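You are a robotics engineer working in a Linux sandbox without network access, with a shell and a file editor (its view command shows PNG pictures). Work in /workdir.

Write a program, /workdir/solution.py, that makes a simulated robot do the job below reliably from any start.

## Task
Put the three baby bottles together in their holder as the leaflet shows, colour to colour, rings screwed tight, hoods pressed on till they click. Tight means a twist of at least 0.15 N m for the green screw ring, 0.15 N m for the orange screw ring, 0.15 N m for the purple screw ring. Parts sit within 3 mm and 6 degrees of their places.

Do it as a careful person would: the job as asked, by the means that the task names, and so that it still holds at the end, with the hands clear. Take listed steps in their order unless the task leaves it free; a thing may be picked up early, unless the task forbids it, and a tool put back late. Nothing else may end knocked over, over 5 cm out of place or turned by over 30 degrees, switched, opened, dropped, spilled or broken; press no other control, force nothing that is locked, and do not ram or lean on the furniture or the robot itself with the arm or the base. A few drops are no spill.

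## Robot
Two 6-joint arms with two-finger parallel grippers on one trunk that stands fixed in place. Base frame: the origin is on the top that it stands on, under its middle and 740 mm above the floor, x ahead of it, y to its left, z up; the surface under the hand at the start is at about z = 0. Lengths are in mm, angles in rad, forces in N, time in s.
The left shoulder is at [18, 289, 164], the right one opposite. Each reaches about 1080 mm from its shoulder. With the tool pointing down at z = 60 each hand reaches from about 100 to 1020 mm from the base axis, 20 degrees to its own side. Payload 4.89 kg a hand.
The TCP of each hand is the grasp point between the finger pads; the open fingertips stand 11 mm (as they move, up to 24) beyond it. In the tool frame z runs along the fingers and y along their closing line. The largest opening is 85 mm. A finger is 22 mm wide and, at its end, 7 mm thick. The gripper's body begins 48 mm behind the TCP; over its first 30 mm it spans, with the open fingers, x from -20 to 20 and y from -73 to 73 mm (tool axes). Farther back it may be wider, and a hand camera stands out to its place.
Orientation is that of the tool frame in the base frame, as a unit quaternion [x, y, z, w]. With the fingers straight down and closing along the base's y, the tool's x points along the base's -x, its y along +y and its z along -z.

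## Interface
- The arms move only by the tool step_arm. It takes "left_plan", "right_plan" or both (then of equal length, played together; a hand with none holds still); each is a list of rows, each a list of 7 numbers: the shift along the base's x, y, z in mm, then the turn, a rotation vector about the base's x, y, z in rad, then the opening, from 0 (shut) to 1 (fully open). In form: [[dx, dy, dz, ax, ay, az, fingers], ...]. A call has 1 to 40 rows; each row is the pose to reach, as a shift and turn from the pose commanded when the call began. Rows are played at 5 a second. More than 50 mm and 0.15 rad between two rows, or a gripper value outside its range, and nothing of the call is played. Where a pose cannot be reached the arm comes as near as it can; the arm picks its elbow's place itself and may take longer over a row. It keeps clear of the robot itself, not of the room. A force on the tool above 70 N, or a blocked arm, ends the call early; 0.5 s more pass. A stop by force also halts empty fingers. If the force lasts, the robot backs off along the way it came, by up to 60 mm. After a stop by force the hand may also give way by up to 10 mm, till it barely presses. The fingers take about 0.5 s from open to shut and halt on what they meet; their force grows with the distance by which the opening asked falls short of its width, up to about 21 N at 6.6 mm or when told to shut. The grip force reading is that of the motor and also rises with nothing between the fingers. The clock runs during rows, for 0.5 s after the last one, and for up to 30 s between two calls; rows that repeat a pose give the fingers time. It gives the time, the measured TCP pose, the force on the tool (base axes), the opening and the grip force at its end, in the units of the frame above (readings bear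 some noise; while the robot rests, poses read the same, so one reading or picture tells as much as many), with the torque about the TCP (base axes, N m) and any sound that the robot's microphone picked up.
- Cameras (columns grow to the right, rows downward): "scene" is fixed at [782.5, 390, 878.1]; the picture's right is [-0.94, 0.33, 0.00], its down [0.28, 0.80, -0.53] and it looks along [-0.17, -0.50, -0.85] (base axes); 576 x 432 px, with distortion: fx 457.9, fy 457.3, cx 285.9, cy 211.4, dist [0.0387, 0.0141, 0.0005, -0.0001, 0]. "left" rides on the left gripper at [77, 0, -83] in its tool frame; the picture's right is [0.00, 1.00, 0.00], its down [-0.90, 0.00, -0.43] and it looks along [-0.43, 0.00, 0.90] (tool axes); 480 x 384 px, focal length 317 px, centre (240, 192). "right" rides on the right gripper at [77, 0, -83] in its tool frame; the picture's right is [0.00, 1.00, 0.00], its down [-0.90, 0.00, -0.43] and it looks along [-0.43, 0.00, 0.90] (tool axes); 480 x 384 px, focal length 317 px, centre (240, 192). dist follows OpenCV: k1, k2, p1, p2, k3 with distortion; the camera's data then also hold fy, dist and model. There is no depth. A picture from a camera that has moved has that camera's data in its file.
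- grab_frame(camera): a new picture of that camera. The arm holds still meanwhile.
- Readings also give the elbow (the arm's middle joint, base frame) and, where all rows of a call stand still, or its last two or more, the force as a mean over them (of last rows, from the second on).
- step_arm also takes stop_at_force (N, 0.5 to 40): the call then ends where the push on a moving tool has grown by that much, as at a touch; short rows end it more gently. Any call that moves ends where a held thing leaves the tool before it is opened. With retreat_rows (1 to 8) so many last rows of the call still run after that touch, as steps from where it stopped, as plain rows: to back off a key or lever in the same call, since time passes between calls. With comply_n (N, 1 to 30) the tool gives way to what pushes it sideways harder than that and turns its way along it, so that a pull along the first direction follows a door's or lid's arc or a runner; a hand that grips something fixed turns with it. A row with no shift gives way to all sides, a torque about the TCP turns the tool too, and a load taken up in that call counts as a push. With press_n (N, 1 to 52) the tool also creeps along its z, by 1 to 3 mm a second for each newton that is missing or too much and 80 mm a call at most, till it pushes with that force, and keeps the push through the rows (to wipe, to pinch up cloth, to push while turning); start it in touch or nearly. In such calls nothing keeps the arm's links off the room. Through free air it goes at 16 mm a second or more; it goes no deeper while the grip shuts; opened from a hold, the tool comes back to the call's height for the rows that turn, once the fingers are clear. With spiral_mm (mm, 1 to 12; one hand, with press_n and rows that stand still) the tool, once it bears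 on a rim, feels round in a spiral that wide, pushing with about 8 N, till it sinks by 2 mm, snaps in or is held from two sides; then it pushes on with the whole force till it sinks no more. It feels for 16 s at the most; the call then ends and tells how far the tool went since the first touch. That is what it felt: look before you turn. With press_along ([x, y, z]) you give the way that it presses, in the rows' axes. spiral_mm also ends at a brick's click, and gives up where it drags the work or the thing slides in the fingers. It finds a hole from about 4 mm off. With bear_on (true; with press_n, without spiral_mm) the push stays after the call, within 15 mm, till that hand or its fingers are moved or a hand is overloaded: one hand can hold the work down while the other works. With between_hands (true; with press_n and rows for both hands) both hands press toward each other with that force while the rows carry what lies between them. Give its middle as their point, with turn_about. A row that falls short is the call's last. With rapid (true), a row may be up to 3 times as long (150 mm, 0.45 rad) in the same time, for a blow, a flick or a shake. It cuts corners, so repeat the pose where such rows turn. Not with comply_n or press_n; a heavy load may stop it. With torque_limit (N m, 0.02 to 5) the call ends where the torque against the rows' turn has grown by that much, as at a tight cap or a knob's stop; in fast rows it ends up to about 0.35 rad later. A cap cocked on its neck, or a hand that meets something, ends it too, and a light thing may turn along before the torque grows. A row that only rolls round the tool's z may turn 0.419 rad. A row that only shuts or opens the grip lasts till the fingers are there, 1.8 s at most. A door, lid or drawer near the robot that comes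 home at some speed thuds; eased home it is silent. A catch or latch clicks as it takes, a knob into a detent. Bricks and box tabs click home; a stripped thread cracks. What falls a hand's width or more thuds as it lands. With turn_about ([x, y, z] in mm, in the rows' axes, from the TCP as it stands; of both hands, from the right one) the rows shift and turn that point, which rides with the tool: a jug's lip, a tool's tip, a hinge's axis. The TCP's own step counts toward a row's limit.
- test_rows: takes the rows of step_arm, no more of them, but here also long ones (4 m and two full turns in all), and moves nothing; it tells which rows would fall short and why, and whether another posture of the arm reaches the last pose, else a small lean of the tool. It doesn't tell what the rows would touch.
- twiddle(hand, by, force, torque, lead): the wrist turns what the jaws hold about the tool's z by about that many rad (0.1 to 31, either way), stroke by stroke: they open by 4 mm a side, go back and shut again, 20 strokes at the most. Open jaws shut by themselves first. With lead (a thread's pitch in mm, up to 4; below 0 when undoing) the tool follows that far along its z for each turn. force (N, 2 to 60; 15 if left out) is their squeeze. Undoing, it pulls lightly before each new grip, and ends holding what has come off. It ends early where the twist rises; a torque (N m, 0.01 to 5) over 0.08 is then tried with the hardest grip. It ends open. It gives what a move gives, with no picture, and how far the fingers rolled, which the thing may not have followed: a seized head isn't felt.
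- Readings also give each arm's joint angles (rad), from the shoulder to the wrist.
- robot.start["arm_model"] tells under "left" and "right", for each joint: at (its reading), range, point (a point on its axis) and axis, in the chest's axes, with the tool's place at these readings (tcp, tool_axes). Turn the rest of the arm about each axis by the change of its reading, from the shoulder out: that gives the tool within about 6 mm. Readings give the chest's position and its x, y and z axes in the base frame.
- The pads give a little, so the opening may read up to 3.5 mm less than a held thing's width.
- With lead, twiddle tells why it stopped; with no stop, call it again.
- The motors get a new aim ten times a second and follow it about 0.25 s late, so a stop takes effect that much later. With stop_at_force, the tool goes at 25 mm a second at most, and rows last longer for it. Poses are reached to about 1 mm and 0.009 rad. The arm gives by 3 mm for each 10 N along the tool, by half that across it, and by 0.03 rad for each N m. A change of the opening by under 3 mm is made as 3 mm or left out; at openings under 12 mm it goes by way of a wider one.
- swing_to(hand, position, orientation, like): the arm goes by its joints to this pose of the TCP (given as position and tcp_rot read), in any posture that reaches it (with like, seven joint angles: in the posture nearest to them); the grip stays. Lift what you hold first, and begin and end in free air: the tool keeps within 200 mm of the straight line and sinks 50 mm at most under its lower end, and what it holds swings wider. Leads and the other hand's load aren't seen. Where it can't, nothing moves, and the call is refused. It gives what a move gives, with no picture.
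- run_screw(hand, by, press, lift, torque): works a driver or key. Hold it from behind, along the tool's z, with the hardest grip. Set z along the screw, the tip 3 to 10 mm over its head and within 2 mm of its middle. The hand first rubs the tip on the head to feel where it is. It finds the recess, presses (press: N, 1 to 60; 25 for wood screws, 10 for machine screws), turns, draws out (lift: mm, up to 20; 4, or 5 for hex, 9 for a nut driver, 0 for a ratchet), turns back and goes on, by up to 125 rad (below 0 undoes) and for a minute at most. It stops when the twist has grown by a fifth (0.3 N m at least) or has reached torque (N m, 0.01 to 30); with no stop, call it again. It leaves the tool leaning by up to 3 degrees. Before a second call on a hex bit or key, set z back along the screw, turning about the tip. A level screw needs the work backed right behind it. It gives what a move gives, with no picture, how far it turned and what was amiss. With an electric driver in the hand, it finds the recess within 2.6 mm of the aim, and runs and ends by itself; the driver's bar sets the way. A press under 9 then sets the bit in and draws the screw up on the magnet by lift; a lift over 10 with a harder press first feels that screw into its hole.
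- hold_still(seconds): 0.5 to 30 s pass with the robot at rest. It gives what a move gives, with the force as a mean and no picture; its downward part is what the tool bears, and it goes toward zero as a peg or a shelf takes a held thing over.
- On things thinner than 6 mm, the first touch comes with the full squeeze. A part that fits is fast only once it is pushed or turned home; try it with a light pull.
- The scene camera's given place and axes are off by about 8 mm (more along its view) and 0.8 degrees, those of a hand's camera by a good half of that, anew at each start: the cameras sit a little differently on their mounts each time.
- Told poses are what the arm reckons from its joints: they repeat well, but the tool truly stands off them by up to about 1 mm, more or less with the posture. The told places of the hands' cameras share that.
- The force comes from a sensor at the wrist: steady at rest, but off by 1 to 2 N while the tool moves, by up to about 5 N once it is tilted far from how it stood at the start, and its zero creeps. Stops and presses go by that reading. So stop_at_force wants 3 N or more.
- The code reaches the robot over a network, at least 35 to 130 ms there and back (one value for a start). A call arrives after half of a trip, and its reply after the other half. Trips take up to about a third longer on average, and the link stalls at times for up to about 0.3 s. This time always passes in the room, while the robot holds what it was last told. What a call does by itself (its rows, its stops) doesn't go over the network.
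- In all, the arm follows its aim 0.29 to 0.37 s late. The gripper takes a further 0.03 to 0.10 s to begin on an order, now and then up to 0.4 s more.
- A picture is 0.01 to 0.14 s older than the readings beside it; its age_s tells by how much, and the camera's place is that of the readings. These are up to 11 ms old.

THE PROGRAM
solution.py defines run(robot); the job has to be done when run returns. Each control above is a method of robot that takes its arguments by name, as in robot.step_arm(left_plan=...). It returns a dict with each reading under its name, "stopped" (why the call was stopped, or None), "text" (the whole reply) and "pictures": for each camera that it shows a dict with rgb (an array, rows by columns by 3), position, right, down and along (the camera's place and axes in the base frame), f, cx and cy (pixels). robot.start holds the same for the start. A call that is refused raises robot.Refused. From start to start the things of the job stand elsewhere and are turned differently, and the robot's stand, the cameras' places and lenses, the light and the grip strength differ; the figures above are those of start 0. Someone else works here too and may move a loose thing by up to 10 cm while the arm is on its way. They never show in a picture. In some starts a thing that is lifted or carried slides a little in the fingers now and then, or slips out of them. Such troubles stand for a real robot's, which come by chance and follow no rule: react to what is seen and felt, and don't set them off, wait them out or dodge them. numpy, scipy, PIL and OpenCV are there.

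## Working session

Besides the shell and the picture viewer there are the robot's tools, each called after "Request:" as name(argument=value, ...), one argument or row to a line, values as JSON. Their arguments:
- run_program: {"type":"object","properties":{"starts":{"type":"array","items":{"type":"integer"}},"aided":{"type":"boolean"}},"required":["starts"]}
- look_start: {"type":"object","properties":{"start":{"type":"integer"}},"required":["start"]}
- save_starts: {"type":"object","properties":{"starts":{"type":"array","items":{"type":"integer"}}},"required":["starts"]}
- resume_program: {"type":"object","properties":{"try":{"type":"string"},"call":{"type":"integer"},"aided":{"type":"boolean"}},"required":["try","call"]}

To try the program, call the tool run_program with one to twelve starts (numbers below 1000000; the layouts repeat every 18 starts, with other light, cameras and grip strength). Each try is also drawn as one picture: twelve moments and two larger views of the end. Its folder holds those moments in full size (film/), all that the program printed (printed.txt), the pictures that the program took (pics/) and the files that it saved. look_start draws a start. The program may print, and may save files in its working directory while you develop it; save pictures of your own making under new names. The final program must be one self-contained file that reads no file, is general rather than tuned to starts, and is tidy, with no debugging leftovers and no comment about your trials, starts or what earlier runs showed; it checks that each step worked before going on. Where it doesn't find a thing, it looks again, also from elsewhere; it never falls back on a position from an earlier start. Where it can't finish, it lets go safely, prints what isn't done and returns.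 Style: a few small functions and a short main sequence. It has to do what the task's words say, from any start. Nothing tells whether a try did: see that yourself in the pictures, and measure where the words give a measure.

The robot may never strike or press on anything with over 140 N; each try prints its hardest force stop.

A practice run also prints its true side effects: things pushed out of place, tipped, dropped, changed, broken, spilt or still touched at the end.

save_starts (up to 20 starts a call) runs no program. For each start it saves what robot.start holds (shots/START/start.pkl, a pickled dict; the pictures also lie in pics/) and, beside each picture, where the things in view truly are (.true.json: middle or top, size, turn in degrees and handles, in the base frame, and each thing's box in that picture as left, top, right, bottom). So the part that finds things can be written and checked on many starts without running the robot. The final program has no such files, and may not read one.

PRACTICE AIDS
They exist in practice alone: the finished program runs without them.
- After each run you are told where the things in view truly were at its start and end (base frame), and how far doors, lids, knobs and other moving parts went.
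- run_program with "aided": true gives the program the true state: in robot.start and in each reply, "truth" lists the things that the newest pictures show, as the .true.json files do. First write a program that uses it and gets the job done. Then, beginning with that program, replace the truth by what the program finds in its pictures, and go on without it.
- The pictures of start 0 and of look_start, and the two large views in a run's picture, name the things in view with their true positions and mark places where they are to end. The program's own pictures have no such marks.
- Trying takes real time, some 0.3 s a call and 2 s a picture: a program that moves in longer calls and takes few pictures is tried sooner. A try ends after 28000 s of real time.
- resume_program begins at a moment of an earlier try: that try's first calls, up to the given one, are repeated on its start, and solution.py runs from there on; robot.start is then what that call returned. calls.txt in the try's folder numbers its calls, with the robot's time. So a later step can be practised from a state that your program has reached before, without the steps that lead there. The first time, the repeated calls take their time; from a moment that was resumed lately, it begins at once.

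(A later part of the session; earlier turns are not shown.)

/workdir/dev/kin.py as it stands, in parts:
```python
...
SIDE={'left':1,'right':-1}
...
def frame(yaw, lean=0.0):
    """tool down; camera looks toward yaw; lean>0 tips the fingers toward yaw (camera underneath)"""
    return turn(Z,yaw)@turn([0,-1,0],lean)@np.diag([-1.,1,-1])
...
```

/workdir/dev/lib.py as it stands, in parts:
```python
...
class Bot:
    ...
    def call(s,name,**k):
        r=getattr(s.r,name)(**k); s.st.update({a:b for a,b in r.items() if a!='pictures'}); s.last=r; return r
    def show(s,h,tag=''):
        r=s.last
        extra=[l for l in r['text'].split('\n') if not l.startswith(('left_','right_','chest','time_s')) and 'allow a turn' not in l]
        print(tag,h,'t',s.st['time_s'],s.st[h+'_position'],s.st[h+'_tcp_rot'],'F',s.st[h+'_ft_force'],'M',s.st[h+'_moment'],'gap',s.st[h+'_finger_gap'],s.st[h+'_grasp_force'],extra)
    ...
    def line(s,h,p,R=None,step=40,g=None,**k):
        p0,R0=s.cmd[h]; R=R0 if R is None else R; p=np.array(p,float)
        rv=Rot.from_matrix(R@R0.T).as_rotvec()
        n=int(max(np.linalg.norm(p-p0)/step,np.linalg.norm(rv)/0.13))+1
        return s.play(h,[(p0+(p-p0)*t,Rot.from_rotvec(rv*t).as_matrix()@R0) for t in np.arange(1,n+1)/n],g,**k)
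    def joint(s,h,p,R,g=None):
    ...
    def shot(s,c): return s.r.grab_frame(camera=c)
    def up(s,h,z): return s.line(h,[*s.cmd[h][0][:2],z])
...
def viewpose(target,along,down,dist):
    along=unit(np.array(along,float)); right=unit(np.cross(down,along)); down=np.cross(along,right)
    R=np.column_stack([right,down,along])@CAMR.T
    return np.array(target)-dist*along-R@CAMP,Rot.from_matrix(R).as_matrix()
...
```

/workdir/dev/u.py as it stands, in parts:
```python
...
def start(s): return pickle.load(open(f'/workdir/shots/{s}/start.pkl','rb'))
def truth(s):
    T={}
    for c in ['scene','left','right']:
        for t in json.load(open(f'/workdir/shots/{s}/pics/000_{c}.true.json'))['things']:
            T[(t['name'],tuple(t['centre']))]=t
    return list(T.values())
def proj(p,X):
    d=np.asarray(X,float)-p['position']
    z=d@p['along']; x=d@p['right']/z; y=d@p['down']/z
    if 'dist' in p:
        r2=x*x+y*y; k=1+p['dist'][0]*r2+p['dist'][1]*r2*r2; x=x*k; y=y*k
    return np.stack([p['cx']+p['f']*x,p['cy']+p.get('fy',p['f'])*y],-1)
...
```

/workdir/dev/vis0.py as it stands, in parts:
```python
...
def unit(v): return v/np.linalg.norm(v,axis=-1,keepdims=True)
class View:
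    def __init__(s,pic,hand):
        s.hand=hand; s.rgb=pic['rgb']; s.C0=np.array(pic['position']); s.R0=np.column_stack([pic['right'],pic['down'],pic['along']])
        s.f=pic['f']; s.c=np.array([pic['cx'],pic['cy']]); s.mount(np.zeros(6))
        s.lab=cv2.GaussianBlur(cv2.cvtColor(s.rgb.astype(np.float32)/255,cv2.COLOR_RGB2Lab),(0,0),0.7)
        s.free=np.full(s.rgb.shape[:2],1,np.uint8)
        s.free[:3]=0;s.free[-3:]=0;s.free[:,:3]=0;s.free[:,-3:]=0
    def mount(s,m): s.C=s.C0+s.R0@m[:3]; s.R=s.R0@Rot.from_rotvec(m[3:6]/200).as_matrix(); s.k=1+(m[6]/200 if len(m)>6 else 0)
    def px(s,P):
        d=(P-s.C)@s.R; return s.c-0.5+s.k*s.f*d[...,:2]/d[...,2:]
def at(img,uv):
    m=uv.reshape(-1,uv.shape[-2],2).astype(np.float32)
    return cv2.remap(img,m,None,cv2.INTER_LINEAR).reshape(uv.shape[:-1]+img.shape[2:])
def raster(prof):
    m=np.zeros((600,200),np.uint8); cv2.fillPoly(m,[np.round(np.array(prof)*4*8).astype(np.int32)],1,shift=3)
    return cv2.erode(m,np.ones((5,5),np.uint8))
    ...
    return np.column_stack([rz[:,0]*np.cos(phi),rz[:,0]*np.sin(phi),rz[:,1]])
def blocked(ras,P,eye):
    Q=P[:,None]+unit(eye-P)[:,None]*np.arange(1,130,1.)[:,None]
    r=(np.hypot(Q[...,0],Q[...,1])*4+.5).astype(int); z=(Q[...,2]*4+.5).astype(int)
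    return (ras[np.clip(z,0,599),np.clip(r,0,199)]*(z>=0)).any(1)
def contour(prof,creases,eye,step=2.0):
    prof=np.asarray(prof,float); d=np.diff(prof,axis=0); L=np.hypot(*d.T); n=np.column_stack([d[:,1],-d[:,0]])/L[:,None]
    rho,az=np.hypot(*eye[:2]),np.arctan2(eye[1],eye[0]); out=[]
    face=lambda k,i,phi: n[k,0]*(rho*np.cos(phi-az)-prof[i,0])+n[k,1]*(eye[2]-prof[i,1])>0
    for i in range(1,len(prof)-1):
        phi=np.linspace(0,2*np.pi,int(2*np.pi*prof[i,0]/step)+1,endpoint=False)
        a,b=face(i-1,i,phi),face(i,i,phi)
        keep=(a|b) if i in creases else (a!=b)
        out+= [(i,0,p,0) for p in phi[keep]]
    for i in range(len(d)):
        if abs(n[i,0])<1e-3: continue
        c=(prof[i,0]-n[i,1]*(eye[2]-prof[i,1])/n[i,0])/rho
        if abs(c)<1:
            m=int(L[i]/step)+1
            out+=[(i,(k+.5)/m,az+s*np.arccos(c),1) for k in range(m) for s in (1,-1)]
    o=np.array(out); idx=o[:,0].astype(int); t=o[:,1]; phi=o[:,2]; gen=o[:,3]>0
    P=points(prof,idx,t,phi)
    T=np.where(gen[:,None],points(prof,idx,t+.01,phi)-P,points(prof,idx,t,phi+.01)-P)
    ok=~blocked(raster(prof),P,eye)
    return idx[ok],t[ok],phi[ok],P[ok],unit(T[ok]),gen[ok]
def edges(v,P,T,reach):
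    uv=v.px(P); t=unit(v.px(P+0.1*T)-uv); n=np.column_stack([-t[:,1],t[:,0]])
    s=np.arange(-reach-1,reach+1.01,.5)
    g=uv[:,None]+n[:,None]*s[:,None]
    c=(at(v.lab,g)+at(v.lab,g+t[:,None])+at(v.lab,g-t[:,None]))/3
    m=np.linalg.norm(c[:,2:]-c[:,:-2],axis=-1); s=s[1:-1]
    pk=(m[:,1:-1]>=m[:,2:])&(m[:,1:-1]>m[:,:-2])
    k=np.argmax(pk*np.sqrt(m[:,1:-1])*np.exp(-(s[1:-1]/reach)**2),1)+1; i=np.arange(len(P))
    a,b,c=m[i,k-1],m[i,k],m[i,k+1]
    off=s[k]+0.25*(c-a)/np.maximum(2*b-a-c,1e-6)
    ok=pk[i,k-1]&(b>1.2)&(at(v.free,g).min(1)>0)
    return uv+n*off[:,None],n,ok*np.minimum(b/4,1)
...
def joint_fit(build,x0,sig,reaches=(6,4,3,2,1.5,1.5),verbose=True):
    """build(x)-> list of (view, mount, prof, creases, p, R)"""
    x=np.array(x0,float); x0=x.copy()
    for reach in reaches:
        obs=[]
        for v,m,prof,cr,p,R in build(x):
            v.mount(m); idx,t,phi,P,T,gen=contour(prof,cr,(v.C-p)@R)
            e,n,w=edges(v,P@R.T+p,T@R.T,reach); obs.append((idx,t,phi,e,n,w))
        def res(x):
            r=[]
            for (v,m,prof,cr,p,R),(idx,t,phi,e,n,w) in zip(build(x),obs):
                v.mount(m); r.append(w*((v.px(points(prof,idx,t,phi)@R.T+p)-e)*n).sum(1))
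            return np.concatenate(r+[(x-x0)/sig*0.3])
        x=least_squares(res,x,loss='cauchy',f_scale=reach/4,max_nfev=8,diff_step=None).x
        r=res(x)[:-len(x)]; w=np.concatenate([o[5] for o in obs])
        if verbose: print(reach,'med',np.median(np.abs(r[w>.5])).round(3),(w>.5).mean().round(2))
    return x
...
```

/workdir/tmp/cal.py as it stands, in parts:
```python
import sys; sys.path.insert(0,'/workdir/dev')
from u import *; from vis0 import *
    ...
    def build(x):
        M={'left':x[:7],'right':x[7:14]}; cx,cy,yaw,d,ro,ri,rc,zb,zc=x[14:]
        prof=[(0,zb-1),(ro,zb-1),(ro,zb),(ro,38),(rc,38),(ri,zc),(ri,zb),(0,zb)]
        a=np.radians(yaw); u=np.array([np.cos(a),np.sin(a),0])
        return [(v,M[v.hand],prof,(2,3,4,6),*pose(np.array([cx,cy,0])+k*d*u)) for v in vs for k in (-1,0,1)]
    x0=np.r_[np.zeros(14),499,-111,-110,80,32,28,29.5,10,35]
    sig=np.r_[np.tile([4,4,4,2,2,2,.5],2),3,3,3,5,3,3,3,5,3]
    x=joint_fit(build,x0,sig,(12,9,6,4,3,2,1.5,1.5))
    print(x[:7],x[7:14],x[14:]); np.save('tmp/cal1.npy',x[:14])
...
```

View /workdir/tmp/a.png

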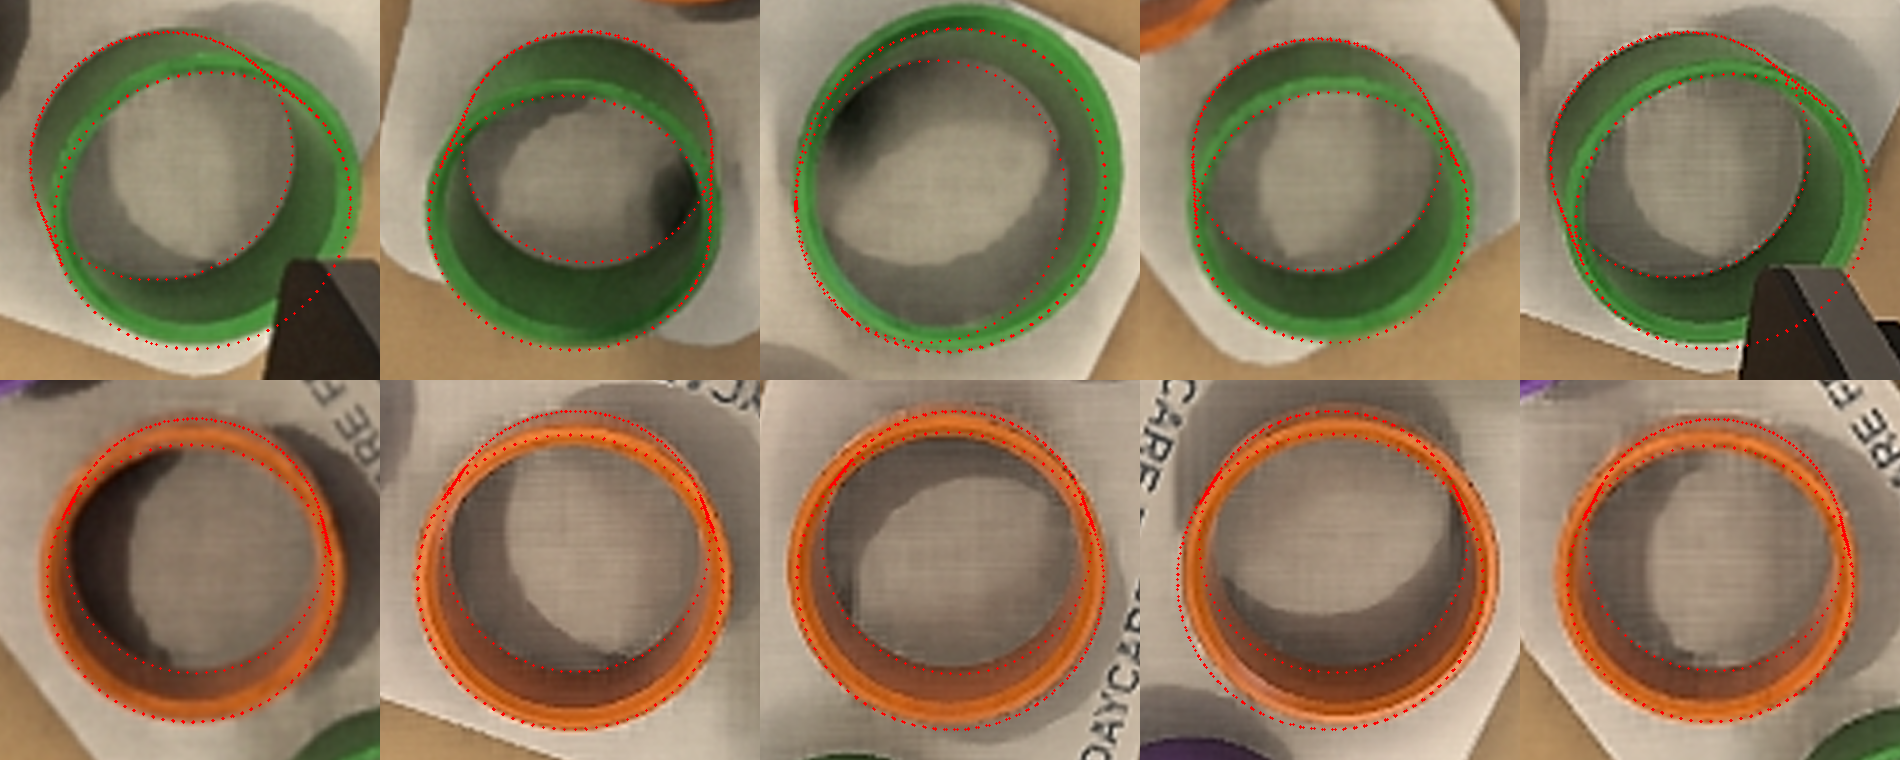

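```bash
cd /workdir; cat > tmp/h.py <<'E'
import sys; sys.path.insert(0,'/workdir/dev')
from u import *
ims=[]
for s in range(18):
    d=start(s)
    for h in ('left','right'):
        im=d['pictures'][h]['rgb'][:,:,::-1].copy(); print(s,h,d['pictures'][h]['f'],d['pictures'][h]['cx'],'dist' in d['pictures'][h],end='; ')
        im=cv2.resize(im,None,fx=.62,fy=.62,interpolation=cv2.INTER_AREA)
        cv2.putText(im,f'{s}{h[0]}',(5,230),0,.7,(0,0,255),2); ims.append(im)
cv2.imwrite('tmp/a.png',np.vstack([np.hstack(ims[i:i+6]) for i in range(0,36,6)]))
E
python3 tmp/h.py
```

```text
0 left 317.4 240.0 False; 0 right 317.4 240.0 False; 1 left 317.4 240.0 False; 1 right 317.4 240.0 False; 2 left 317.4 240.0 False; 2 right 317.4 240.0 False; 3 left 317.4 240.0 False; 3 right 317.4 240.0 False; 4 left 317.4 240.0 False; 4 right 317.4 240.0 False; 5 left 317.4 240.0 False; 5 right 317.4 240.0 False; 6 left 317.4 240.0 False; 6 right 317.4 240.0 False; 7 left 317.4 240.0 False; 7 right 317.4 240.0 False; 8 left 317.4 240.0 False; 8 right 317.4 240.0 False; 9 left 317.4 240.0 False; 9 right 317.4 240.0 False; 10 left 317.4 240.0 False; 10 right 317.4 240.0 False; 11 left 317.4 240.0 False; 11 right 317.4 240.0 False; 12 left 317.4 240.0 False; 12 right 317.4 240.0 False; 13 left 317.4 240.0 False; 13 right 317.4 240.0 False; 14 left 317.4 240.0 False; 14 right 317.4 240.0 False; 15 left 317.4 240.0 False; 15 right 317.4 240.0 False; 16 left 317.4 240.0 False; 16 right 317.4 240.0 False; 17 left 317.4 240.0 False; 17 right 317.4 240.0 False; 
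```

View /workdir/tmp/a.png

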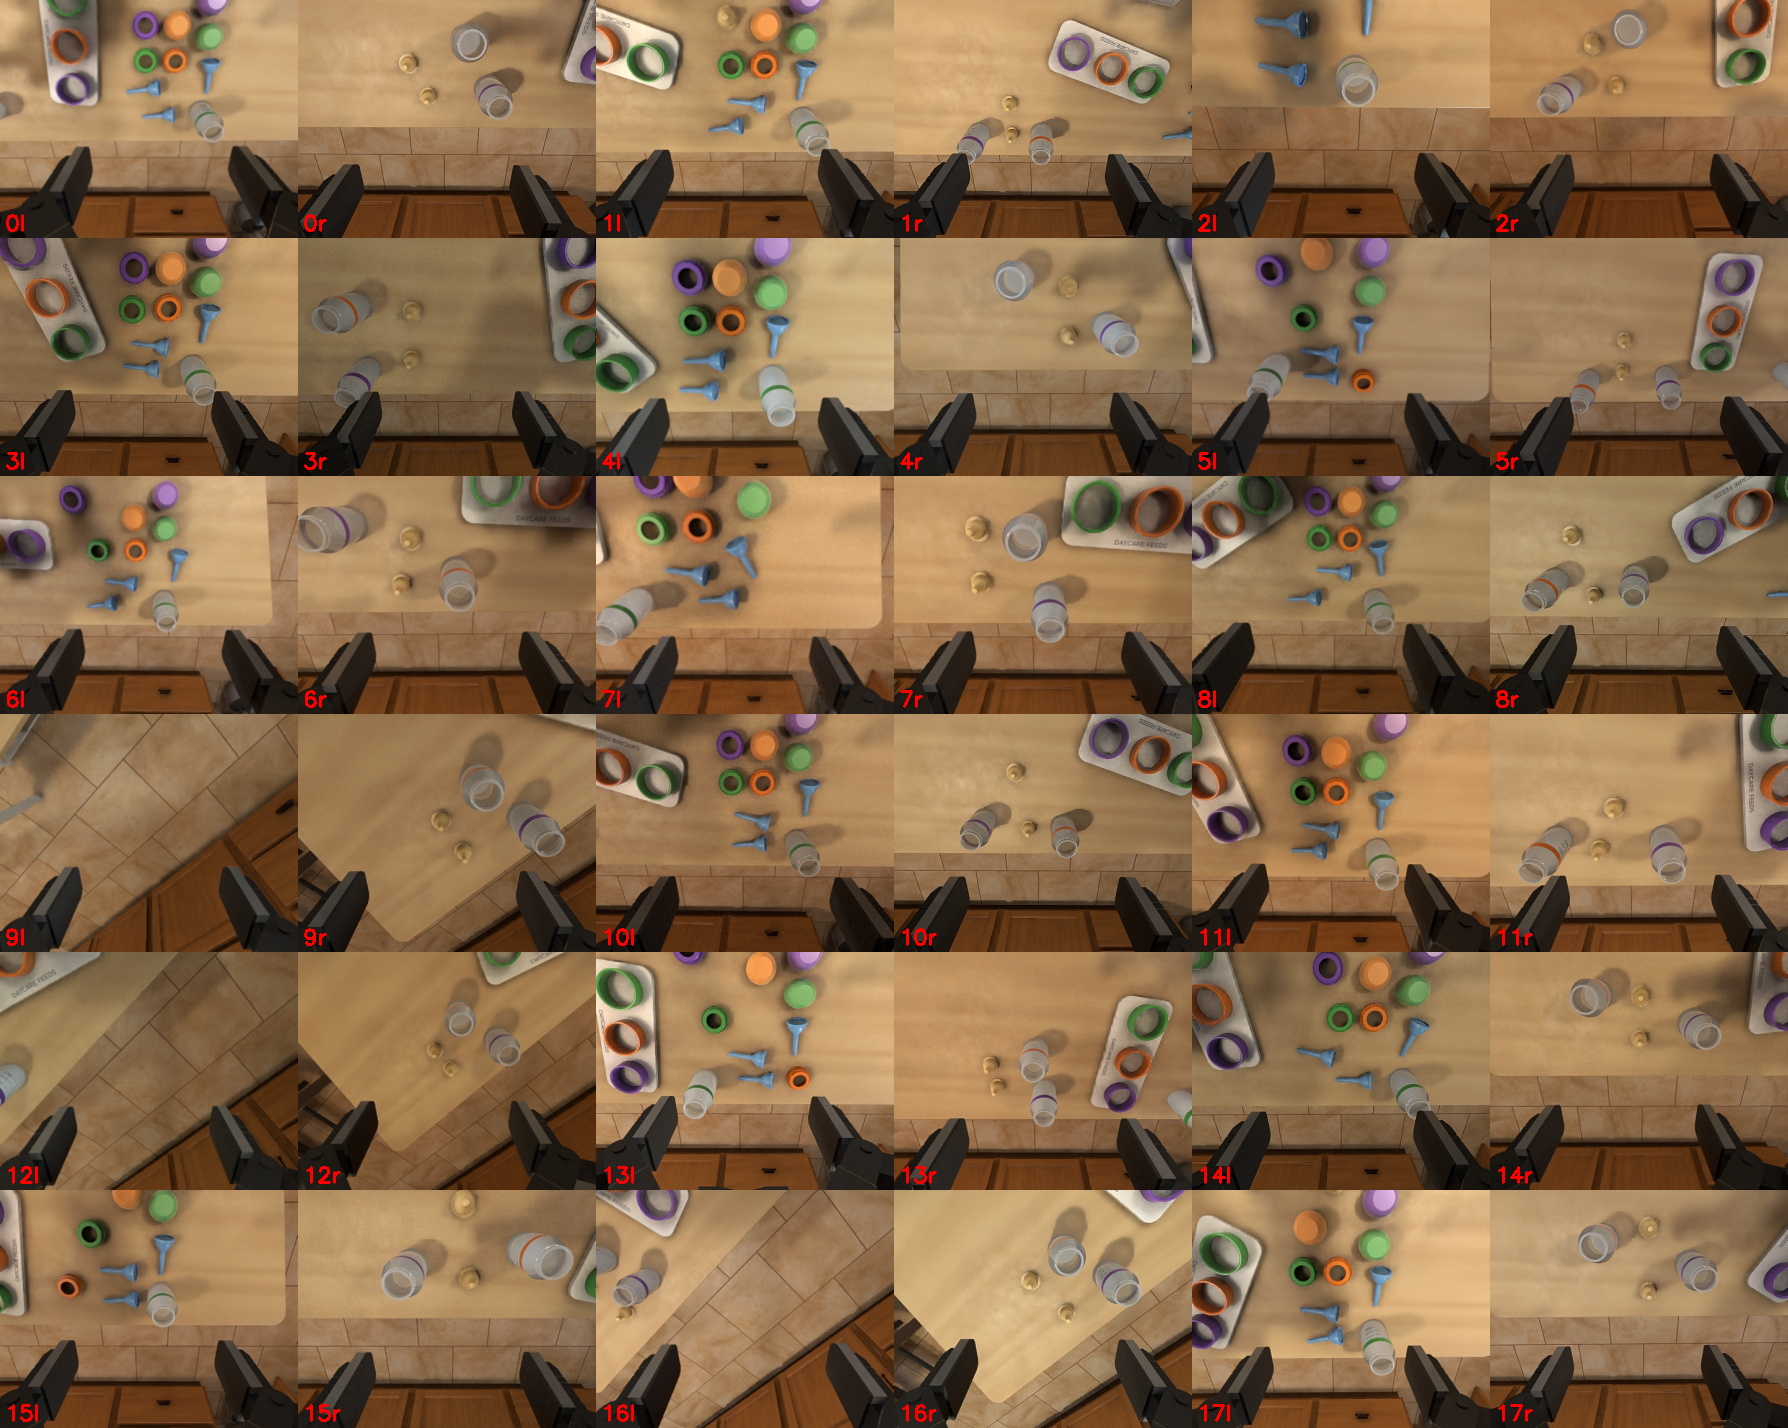

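```bash
cd /workdir; cat > tmp/col.py <<'E'
import sys; sys.path.insert(0,'/workdir/dev')
from u import *
def chroma(rgb):
    l=np.log(cv2.GaussianBlur(rgb.astype(np.float32),(0,0),0.8)+8)
    return np.stack([l[...,0]-l[...,1],l[...,2]-l[...,1]],-1),l.mean(-1)
can=np.full((900,1800,3),255,np.uint8)
cols={'green':(0,160,0),'orange':(0,100,255),'purple':(200,0,160),'vent':(255,120,0),'teat':(0,220,220),'table':(90,90,90),'bottle':(0,0,0),'white':(200,200,200)}
def plot(c,col,off):
    for a,b in c: cv2.circle(can,(int(off+450+a*380),int(400-b*380)),1,col,-1)
rng=np.random.default_rng(0)
for s in range(18):
    d=start(s); T=truth(s)
    for h in ('left','right'):
        if (s,h) in ((9,'left'),(12,'left'),(16,'left')): continue
        p=d['pictures'][h]; ch,L=chroma(p['rgb'])
        top=ch[:200].reshape(-1,2); tab=np.median(top,0); print(s,h,tab.round(2),np.exp(np.median(L[:200])).round(),end=' | ')
        def put(c,col): plot(c,col,0); plot(c-tab,col,900)
        put(top[rng.integers(0,len(top),60)],cols['table'])
        for t in T:
            n=t['name']; c=np.array(t['centre'])
            if 'holder' in n: continue
            if 'ring' in n: a=np.arange(8)*.8; P=c+np.c_[17*np.cos(a),17*np.sin(a),a*0+11]
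            elif 'hood' in n: P=c+rng.uniform(-12,12,(10,3))
            elif 'banded' in n: P=c+rng.uniform(-12,12,(6,3))+[0,0,-20]
            else: P=c+rng.uniform(-3,3,(5,3))
            uv=proj(p,P).round().astype(int)
            if uv.min()<0 or uv[:,0].max()>=480 or uv[:,1].max()>240: continue
            k='bottle' if 'banded' in n else [k for k in cols if k in n][0]
            put(ch[uv[:,1],uv[:,0]],cols[k])
for off in (0,900):
    for t in np.arange(-1,1.3,.25):
        cv2.line(can,(int(off+450+t*380),0),(int(off+450+t*380),900),(220,220,220) if t else (120,120,120),1); cv2.line(can,(off,int(400-t*380)),(off+900,int(400-t*380)),(220,220,220) if t else (120,120,120),1)
cv2.imwrite('tmp/a.png',can)
E
python3 tmp/col.py
```

```text
0 left [ 0.19 -0.3 ] 152.0 | 0 right [ 0.21 -0.31] 153.0 | 1 left [ 0.2  -0.34] 151.0 | 1 right [ 0.21 -0.34] 163.0 | 2 left [ 0.23 -0.36] 137.0 | 2 right [ 0.28 -0.42] 136.0 | 3 left [ 0.22 -0.35] 113.0 | 3 right [ 0.18 -0.34] 111.0 | 4 left [ 0.16 -0.31] 152.0 | 4 right [ 0.18 -0.31] 146.0 | 5 left [ 0.19 -0.28] 130.0 | 5 right [ 0.21 -0.31] 129.0 | 6 left [ 0.2 -0.3] 136.0 | 6 right [ 0.22 -0.33] 126.0 | 7 left [ 0.24 -0.35] 145.0 | 7 right [ 0.24 -0.37] 145.0 | 8 left [ 0.19 -0.35] 127.0 | 8 right [ 0.16 -0.32] 134.0 | 9 right [ 0.24 -0.37] 122.0 | 10 left [ 0.25 -0.36] 122.0 | 10 right [ 0.2  -0.34] 143.0 | 11 left [ 0.27 -0.41] 129.0 | 11 right [ 0.21 -0.34] 152.0 | 12 right [ 0.26 -0.43] 123.0 | 13 left [ 0.22 -0.34] 147.0 | 13 right [ 0.26 -0.38] 140.0 | 14 left [ 0.2  -0.35] 114.0 | 14 right [ 0.23 -0.38] 137.0 | 15 left [ 0.24 -0.36] 131.0 | 15 right [ 0.21 -0.34] 148.0 | 16 right [ 0.17 -0.33] 167.0 | 17 left [ 0.2  -0.32] 150.0 | 17 right [ 0.18 -0.29] 149.0 | 
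```

View /workdir/tmp/a.png

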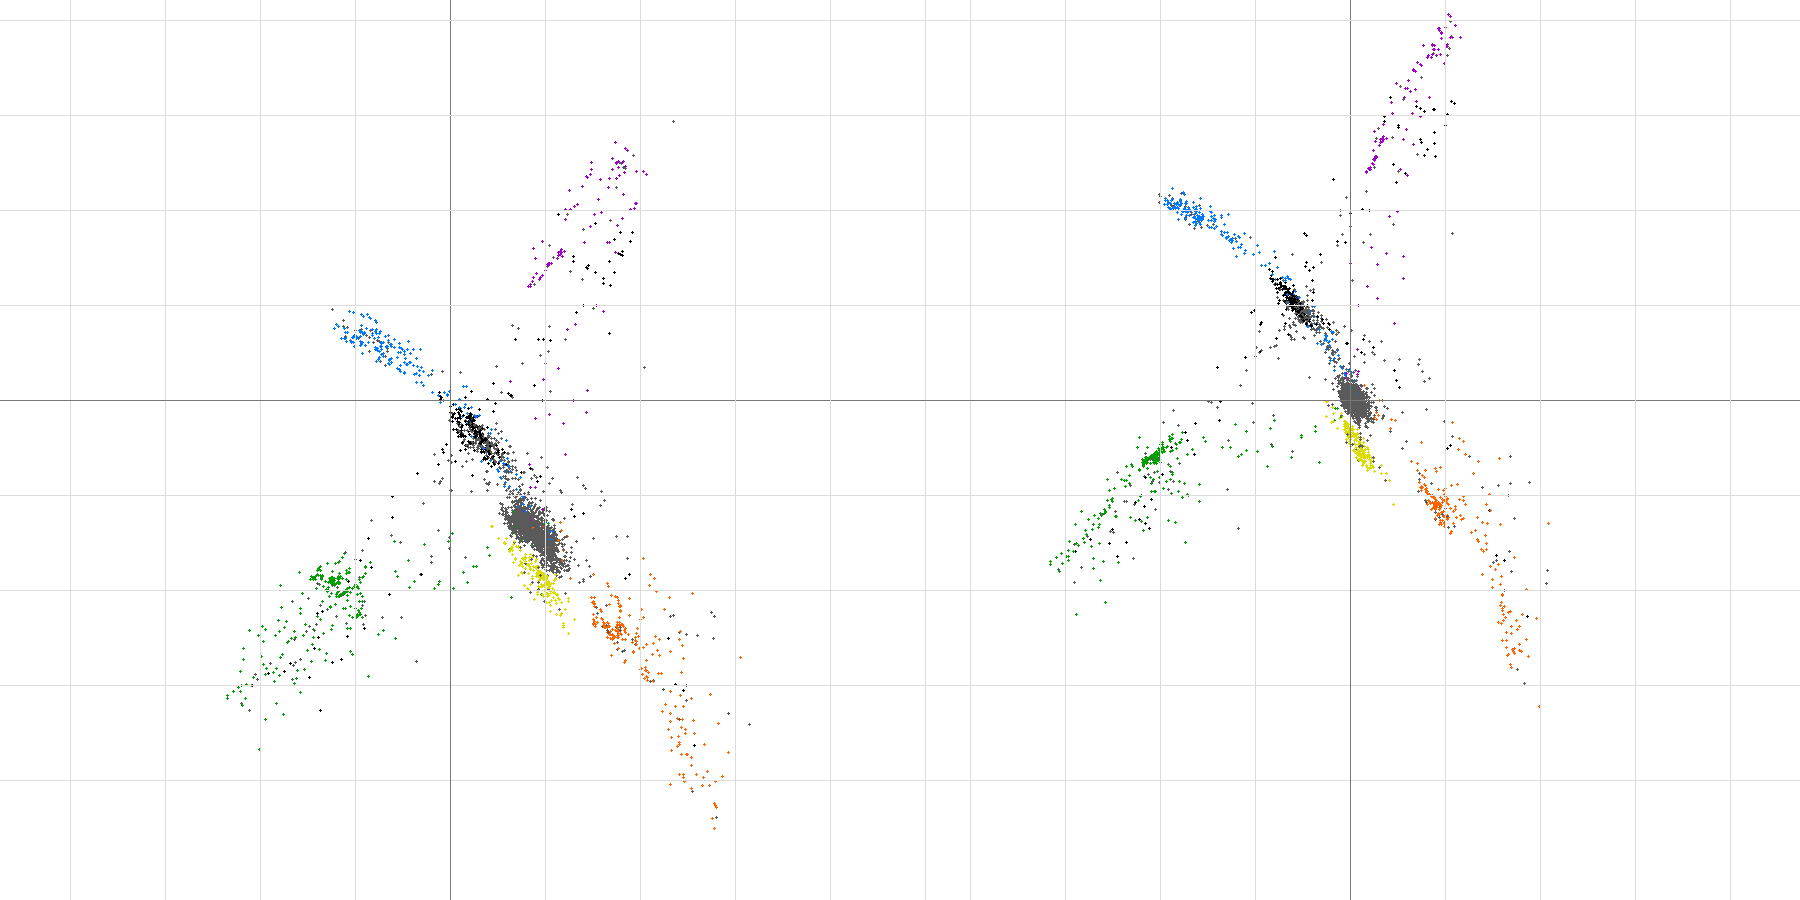

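```bash
cd /workdir; python3 - <<'E'
s=open('dev/vis0.py').read()
s=s.replace("    def mount(s,m)","""        l=np.log(cv2.GaussianBlur(s.rgb.astype(np.float32),(0,0),0.7)+8); ch=np.stack([l[...,0]-l[...,1],l[...,2]-l[...,1]],-1)
        tab=np.array([.21,-.34]); c=ch[::4,::4].reshape(-1,2)
        for r in (.15,.08,.05): tab=np.median(c[np.linalg.norm(c-tab,axis=1)<r],0)
        ch=ch-tab; E={}
        for k,(a,b,w) in PAINT.items():
            a=np.array(a);d=np.array(b)-a; t=np.clip((ch-a)@d/(d@d),0,1); E[k]=1/(1+((ch-a-t[...,None]*d)**2).sum(-1)/w**2)**3
        tot=sum(E.values()); s.paint={k:(e/tot).astype(np.float32) for k,e in E.items()}
    def mount(s,m)""")
s=s.replace("class View:","""PAINT={'green':((-.42,-.08),(-.8,-.45),.09),'orange':((.22,-.25),(.5,-.7),.07),'purple':((.05,.6),(.3,1.),.1),'blue':((-.36,.44),(-.55,.58),.06),'grey':((-.12,.2),(-.2,.32),.05),'teat':((0,-.1),(.06,-.22),.03),'table':((-.02,.04),(.04,-.02),.03)}
class View:""")
s=s.replace("""    ok=~blocked(raster(prof),P,eye)
    return idx[ok],t[ok],phi[ok],P[ok],unit(T[ok]),gen[ok]""","""    nn=np.where(gen[:,None],n[idx],n[idx]+n[idx-1]); N=np.column_stack([nn[:,0]*np.cos(phi),nn[:,0]*np.sin(phi),nn[:,1]])
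    D=unit(np.cross(T,eye-P)); D*=np.sign((D*N).sum(1)+1e-9)[:,None]
    ras=raster(prof); ok=~blocked(ras,P,eye); Q=P+1.2*D
    outer=~blocked(ras,Q,eye)&~blocked(ras,Q,eye,-1)
    return idx[ok],t[ok],phi[ok],P[ok],D[ok],outer[ok]""")
s=s.replace("def blocked(ras,P,eye):","def blocked(ras,P,eye,sg=1):").replace("unit(eye-P)[:,None]*np","sg*unit(eye-P)[:,None]*np")
s=s.replace("""def edges(v,P,T,reach):
    uv=v.px(P); t=unit(v.px(P+0.1*T)-uv); n=np.column_stack([-t[:,1],t[:,0]])""","""def edges(v,P,D,reach,outer,col):
    uv=v.px(P); t=unit(v.px(P+0.1*unit(np.cross(D,P-v.C)))-uv); n=np.column_stack([-t[:,1],t[:,0]]); n*=np.sign((n*(v.px(P+.1*D)-uv)).sum(1))[:,None]""")
s=s.replace("""    k=np.argmax(pk*np.sqrt""","""    if col:
        g2=g[:,2:-2]; pol=at(v.paint[col],g2-1.5*n[:,None])-at(v.paint[col],g2+1.5*n[:,None])
        pk&=np.where(outer[:,None],pol>.25,reach<2.5)
    k=np.argmax(pk*np.sqrt""")
s=s.replace("v,m,prof,cr,p,R","v,m,prof,cr,col,p,R").replace("e,n,w=edges(v,P@R.T+p,T@R.T,reach)","e,n,w=edges(v,P@R.T+p,T@R.T,reach,gen,col)")
open('dev/vis0.py','w').write(s)
s=open('tmp/cal.py').read()
s=s.replace("(2,3,4,6),*pose","(2,3,4,6),['green','orange','purple'][k+1],*pose")
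open('tmp/cal.py','w').write(s)
E
time python3 tmp/cal.py
```

```text
12 med 0.585 0.62
9 med 0.535 0.67
6 med 0.51 0.69
4 med 0.492 0.68
3 med 0.458 0.66
2 med 0.323 0.9
1.5 med 0.238 0.8
1.5 med 0.219 0.78
[ 2.93  6.53  4.59 -0.34 -3.71  4.05 -4.54] [ 3.37  0.22 -5.52 -0.33 -0.24  2.76 -2.92] [ 503.33 -112.36 -111.05   85.4    32.48   28.05   28.01   13.8    37.37]
real	0m6.413s
user	0m9.867s
sys	0m0.160s
```

View /workdir/tmp/a.png

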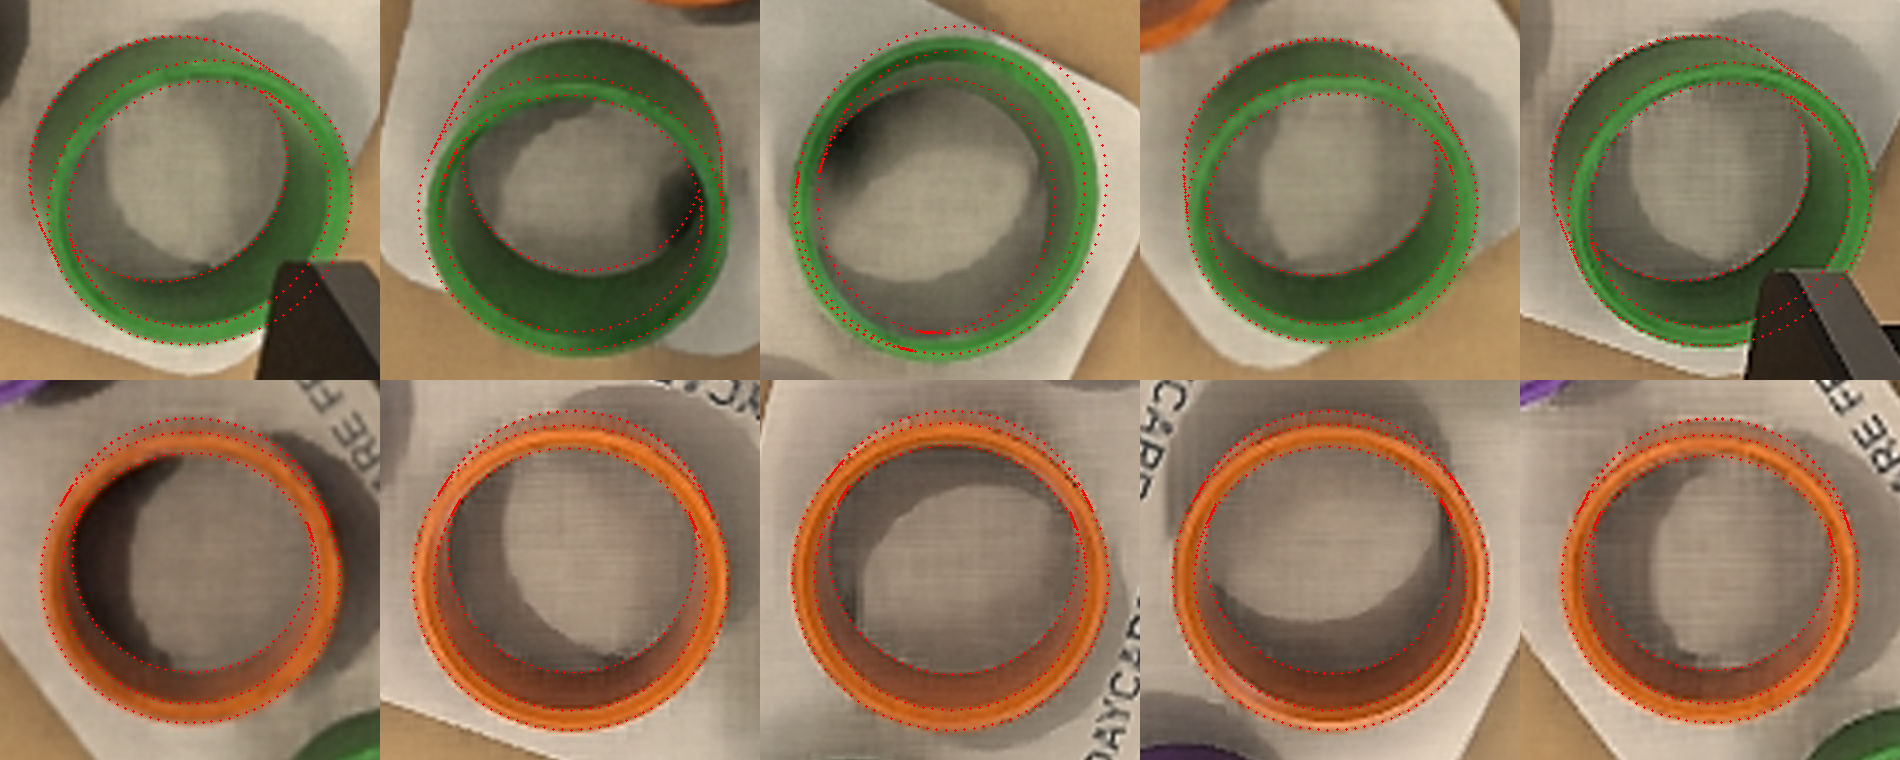

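```bash
cd /workdir; python3 - <<'E'
s=open('dev/vis0.py').read()
s=s.replace("""        x=least_squares(res,x,loss='cauchy',f_scale=reach/4,max_nfev=8,diff_step=None).x
""","""        r=res(x); J=np.column_stack([(res(x+d)-r)/.01 for d in np.eye(len(x))*.01]); dx=0*x
        for _ in range(12):
            w=1/np.sqrt(1+((r+J@dx)/(reach/4))**2); w[-len(x):]=1
            dx=-np.linalg.lstsq(J*w[:,None],r*w,rcond=None)[0]
        x=x+dx
""").replace("(x-x0)/sig*0.3","(x-x0)/sig*1.0")
open('dev/vis0.py','w').write(s)
s=open('tmp/cal.py').read()
s=s.replace("2,2,2,.5],2)","2,2,2,.001],2)").replace("499,-111,-110,80,32,28,29.5,10,35","502,-112,-110,82,32,28,29.5,10,35").replace("(12,9,6,4,3,2,1.5,1.5)","(12,12,9,9,6,4,3,3,2,2,1.5,1.5)")
open('tmp/cal.py','w').write(s)
E
time python3 tmp/cal.py
```

```text
12 med 0.538 0.64
12 med 0.536 0.69
9 med 0.526 0.69
9 med 0.532 0.69
6 med 0.516 0.68
4 med 0.497 0.66
3 med 0.46 0.68
3 med 0.476 0.66
2 med 0.44 0.89
2 med 0.398 0.9
1.5 med 0.272 0.84
1.5 med 0.243 0.79
[ 0.47  4.06  2.01 -1.01 -1.54 -1.31 -0.  ] [ 0.37 -2.04 -6.06 -0.88  2.06 -2.57  0.  ] [ 501.76 -112.27 -109.49   84.17   31.99   27.58   27.61   14.24   34.95]
real	0m4.520s
user	0m6.277s
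sys	0m0.100s
```

View /workdir/tmp/a.png

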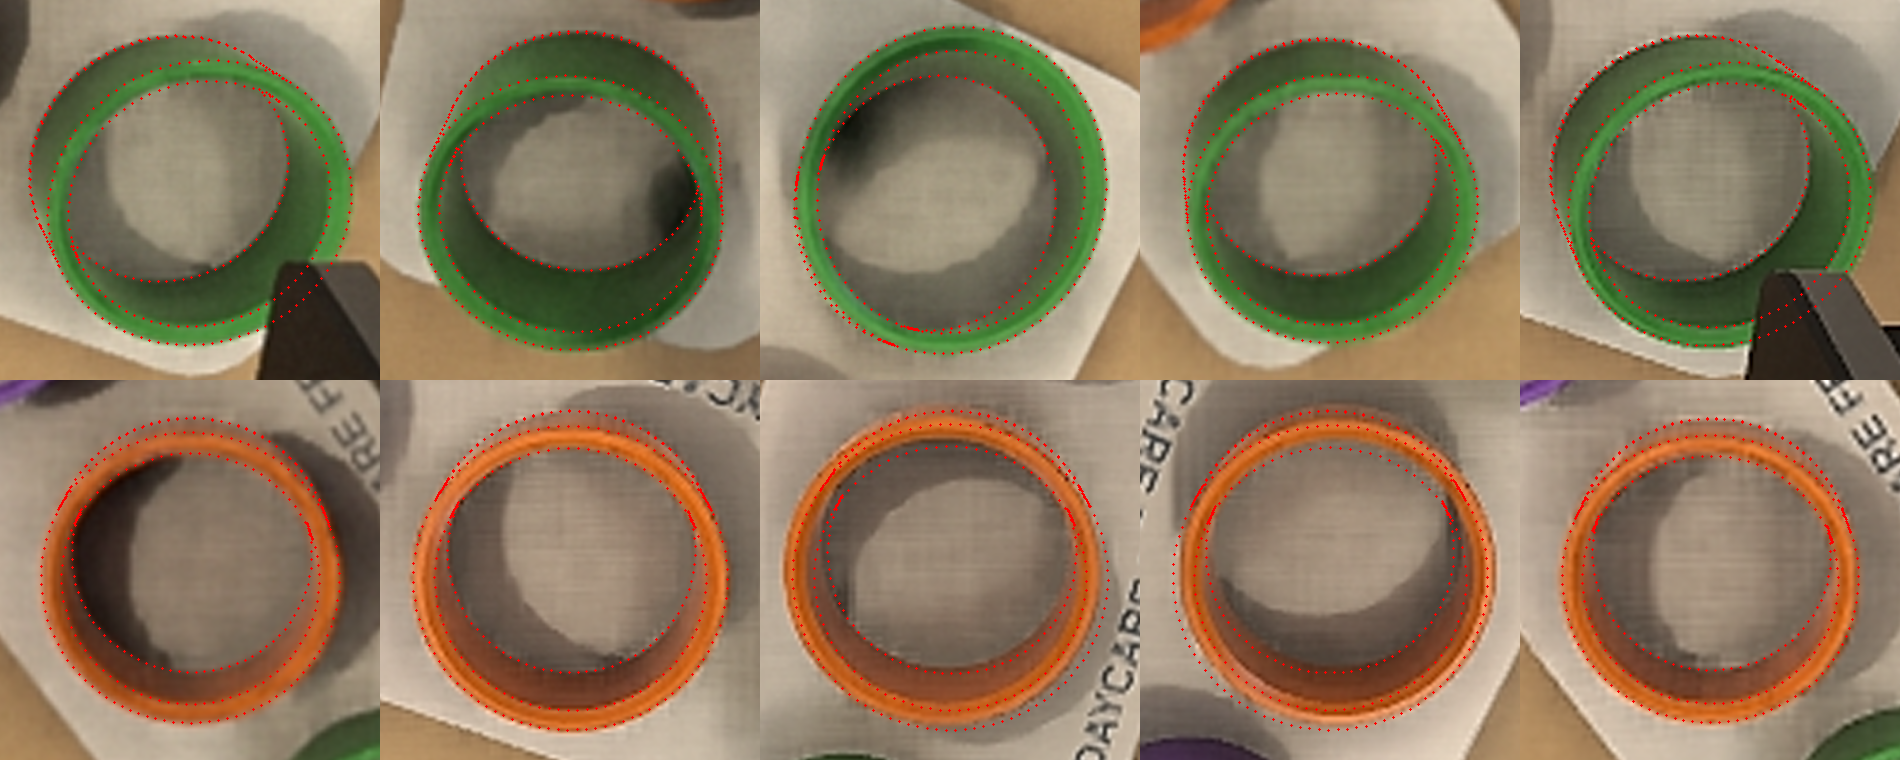

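```bash
cd /workdir; cat > solution.py <<'E'
import sys; sys.path.insert(0,'/workdir/dev')
from lib import *
def run(robot):
    b=Bot(robot); T=robot.start['truth']
    H=np.array([499,-111,38.])
    for h,o in (('left','right'),('right','left')):
        b.joint(o,[500,420*SIDE[o],380],frame(0))
        for yaw,z in ((0,170),(1.5,170),(-1.5,170),(0.6,250)):
            R=frame(yaw,-0.2); p,_=viewpose(H,R@CAMR[:,2],R@CAMR[:,1],z+70)
            b.joint(h,p,R); b.show(h); b.shot(h); b.call('hold_still',seconds=1.0); b.show(h); b.shot(h)
        if h=='left':
            for p,yaw,lean in (([560,150,110],0,0),([640,130,70],0,0),([600,150,80],1.5,0),([600,200,80],-1.5,0),([470,130,100],0,0.3),([440,170,120],1.5,0),([430,130,120],-1.5,0),([651,253,200],0,0),([651,253,180],1.5,0.2)):
                if p[0]==651: b.up(h,200)
                b.joint(h,p,frame(yaw,lean)); b.call('hold_still',seconds=1.0); b.shot(h)
        else:
            for p,yaw,lean in (([588,-328,190],0,0),([665,-255,170],0,0),([665,-255,180],-1.5,0.2),([666,-409,180],1.5,0),([570,-328,180],0,0),([560,-328,100],0,0)):
                b.joint(h,p,frame(yaw,lean)); b.call('hold_still',seconds=1.0); b.shot(h)
            b.up(h,200)
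        b.joint(h,[500,420*SIDE[h],380],frame(0))
E
```

```text
(no output)
```

Request:
run_program(
  starts=[1],
  aided=true,
)

```text
start 1: the program ran to its end; ended at 125 s after 89 calls; force stops 0; side effects: none; picture: runs/006_start1/film.png
truly, at the start (base frame, mm): bottle holder middle [499.0, -111.0, 19.0], turned -110.0 degrees; green banded bottle middle [651.0, 253.0, 55.0], turned -178.0 degrees; vent tube middle [670.0, 91.0, 11.0], turned 51.0 degrees; rubber teat middle [669.0, -328.0, 22.0], turned -155.0 degrees; orange banded bottle middle [665.0, -255.0, 55.0], turned 90.0 degrees; vent tube middle [613.0, 137.0, 11.0], turned 141.0 degrees; rubber teat middle [588.0, -328.0, 22.0], turned -167.0 degrees; purple banded bottle middle [666.0, -409.0, 55.0], turned -67.0 degrees; vent tube middle [573.0, 243.0, 11.0], turned -129.0 degrees; rubber teat middle [462.0, 106.0, 22.0], turned 16.0 degrees; green screw ring middle [540.0, 110.0, 11.0], turned -180.0 degrees; green bottle hood middle [495.0, 230.0, 23.0], turned 90.0 degrees; orange screw ring middle [540.0, 170.0, 11.0], turned 90.0 degrees; orange bottle hood middle [475.0, 170.0, 23.0], turned 90.0 degrees; purple screw ring middle [381.0, 117.0, 11.0], turned 121.0 degrees; purple bottle hood middle [435.0, 230.0, 23.0], turned 0.0 degrees
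truly, at the end (base frame, mm): bottle holder middle [499.0, -111.0, 19.0], turned -110.0 degrees; green banded bottle middle [656.0, 253.0, 55.0], turned -171.0 degrees; vent tube middle [670.0, 91.0, 11.0], turned 51.0 degrees; rubber teat middle [669.0, -328.0, 22.0], turned -155.0 degrees; orange banded bottle middle [665.0, -255.0, 55.0], turned 90.0 degrees; vent tube middle [613.0, 137.0, 11.0], turned 141.0 degrees; rubber teat middle [588.0, -328.0, 22.0], turned -167.0 degrees; purple banded bottle middle [666.0, -409.0, 55.0], turned -67.0 degrees; vent tube middle [573.0, 243.0, 11.0], turned -129.0 degrees; rubber teat middle [462.0, 106.0, 22.0], turned 16.0 degrees; green screw ring middle [540.0, 110.0, 11.0], turned -180.0 degrees; green bottle hood middle [495.0, 230.0, 23.0], turned 90.0 degrees; orange screw ring middle [540.0, 170.0, 11.0], turned 90.0 degrees; orange bottle hood middle [475.0, 170.0, 23.0], turned 90.0 degrees; purple screw ring middle [381.0, 117.0, 11.0], turned 121.0 degrees; purple bottle hood middle [435.0, 230.0, 23.0], turned 0.0 degrees
 left t 3.6 [499.8, -111.2, 173.8] [0.0, 0.995, 0.0, -0.099] F [0.4, -0.4, 0.3] M [0.0, 0.06, -0.04] gap 85.2 0.1 []
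 left t 5.2 [499.8, -111.1, 173.8] [0.0, 0.995, 0.0, -0.099] F [0.8, 0.1, 1.0] M [-0.06, 0.1, -0.03] gap 85.2 0.1 []
 left t 8.2 [499.7, -109.9, 174.8] [-0.678, 0.728, -0.07, -0.073] F [1.4, 0.2, 1.0] M [-0.03, 0.17, -0.04] gap 85.2 0.1 []
 left t 9.8 [499.7, -110.3, 174.7] [-0.678, 0.729, -0.069, -0.072] F [1.3, 0.3, 1.0] M [-0.03, 0.17, -0.04] gap 85.2 0.1 []
 left t 15.7 [498.9, -111.9, 174.4] [0.678, 0.728, 0.068, -0.075] F [-0.4, 0.5, -0.1] M [-0.06, -0.06, -0.02] gap 85.2 0.1 []
 left t 17.3 [499.0, -111.9, 174.6] [0.678, 0.728, 0.069, -0.074] F [-0.3, 0.2, 0.0] M [-0.02, -0.04, -0.02] gap 85.2 0.0 []
 left t 21.3 [483.9, -121.3, 251.8] [-0.294, 0.951, -0.03, -0.094] F [2.1, -0.4, 0.9] M [0.04, 0.27, -0.07] gap 85.2 0.0 []
 left t 22.9 [484.0, -121.5, 251.7] [-0.293, 0.951, -0.029, -0.094] F [1.8, -0.5, 0.7] M [0.05, 0.23, -0.06] gap 85.2 0.1 []
 right t 76.8 [499.1, -111.0, 174.0] [-0.001, 0.995, -0.001, -0.098] F [0.2, -0.4, 0.2] M [0.08, 0.01, 0.0] gap 85.2 0.1 []
 right t 78.4 [499.3, -111.4, 174.3] [-0.001, 0.995, 0.0, -0.098] F [0.4, -0.3, 0.1] M [0.06, 0.04, 0.02] gap 85.2 0.0 []
 right t 81.4 [498.8, -110.1, 174.3] [-0.677, 0.729, -0.069, -0.073] F [0.3, -0.2, 0.1] M [0.04, 0.03, 0.02] gap 85.2 0.2 []
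 right t 83.0 [498.8, -110.1, 174.3] [-0.677, 0.729, -0.069, -0.073] F [0.5, -0.1, 0.0] M [0.02, 0.07, 0.0] gap 85.2 0.1 []
 right t 88.9 [499.4, -111.6, 174.3] [0.678, 0.728, 0.068, -0.074] F [0.1, 0.7, 0.0] M [-0.07, 0.03, 0.0] gap 85.2 0.1 []
 right t 90.5 [499.4, -111.6, 174.3] [0.679, 0.727, 0.068, -0.074] F [0.1, 0.8, 0.0] M [-0.08, 0.04, -0.01] gap 85.2 0.0 []
 right t 94.5 [483.6, -121.8, 251.7] [-0.296, 0.95, -0.029, -0.097] F [0.2, -0.1, 0.5] M [0.03, 0.03, 0.0] gap 85.2 0.1 []
 right t 96.1 [483.6, -121.8, 251.6] [-0.295, 0.95, -0.029, -0.097] F [0.3, 0.1, 0.7] M [0.02, 0.03, 0.0] gap 85.2 0.0 []
```

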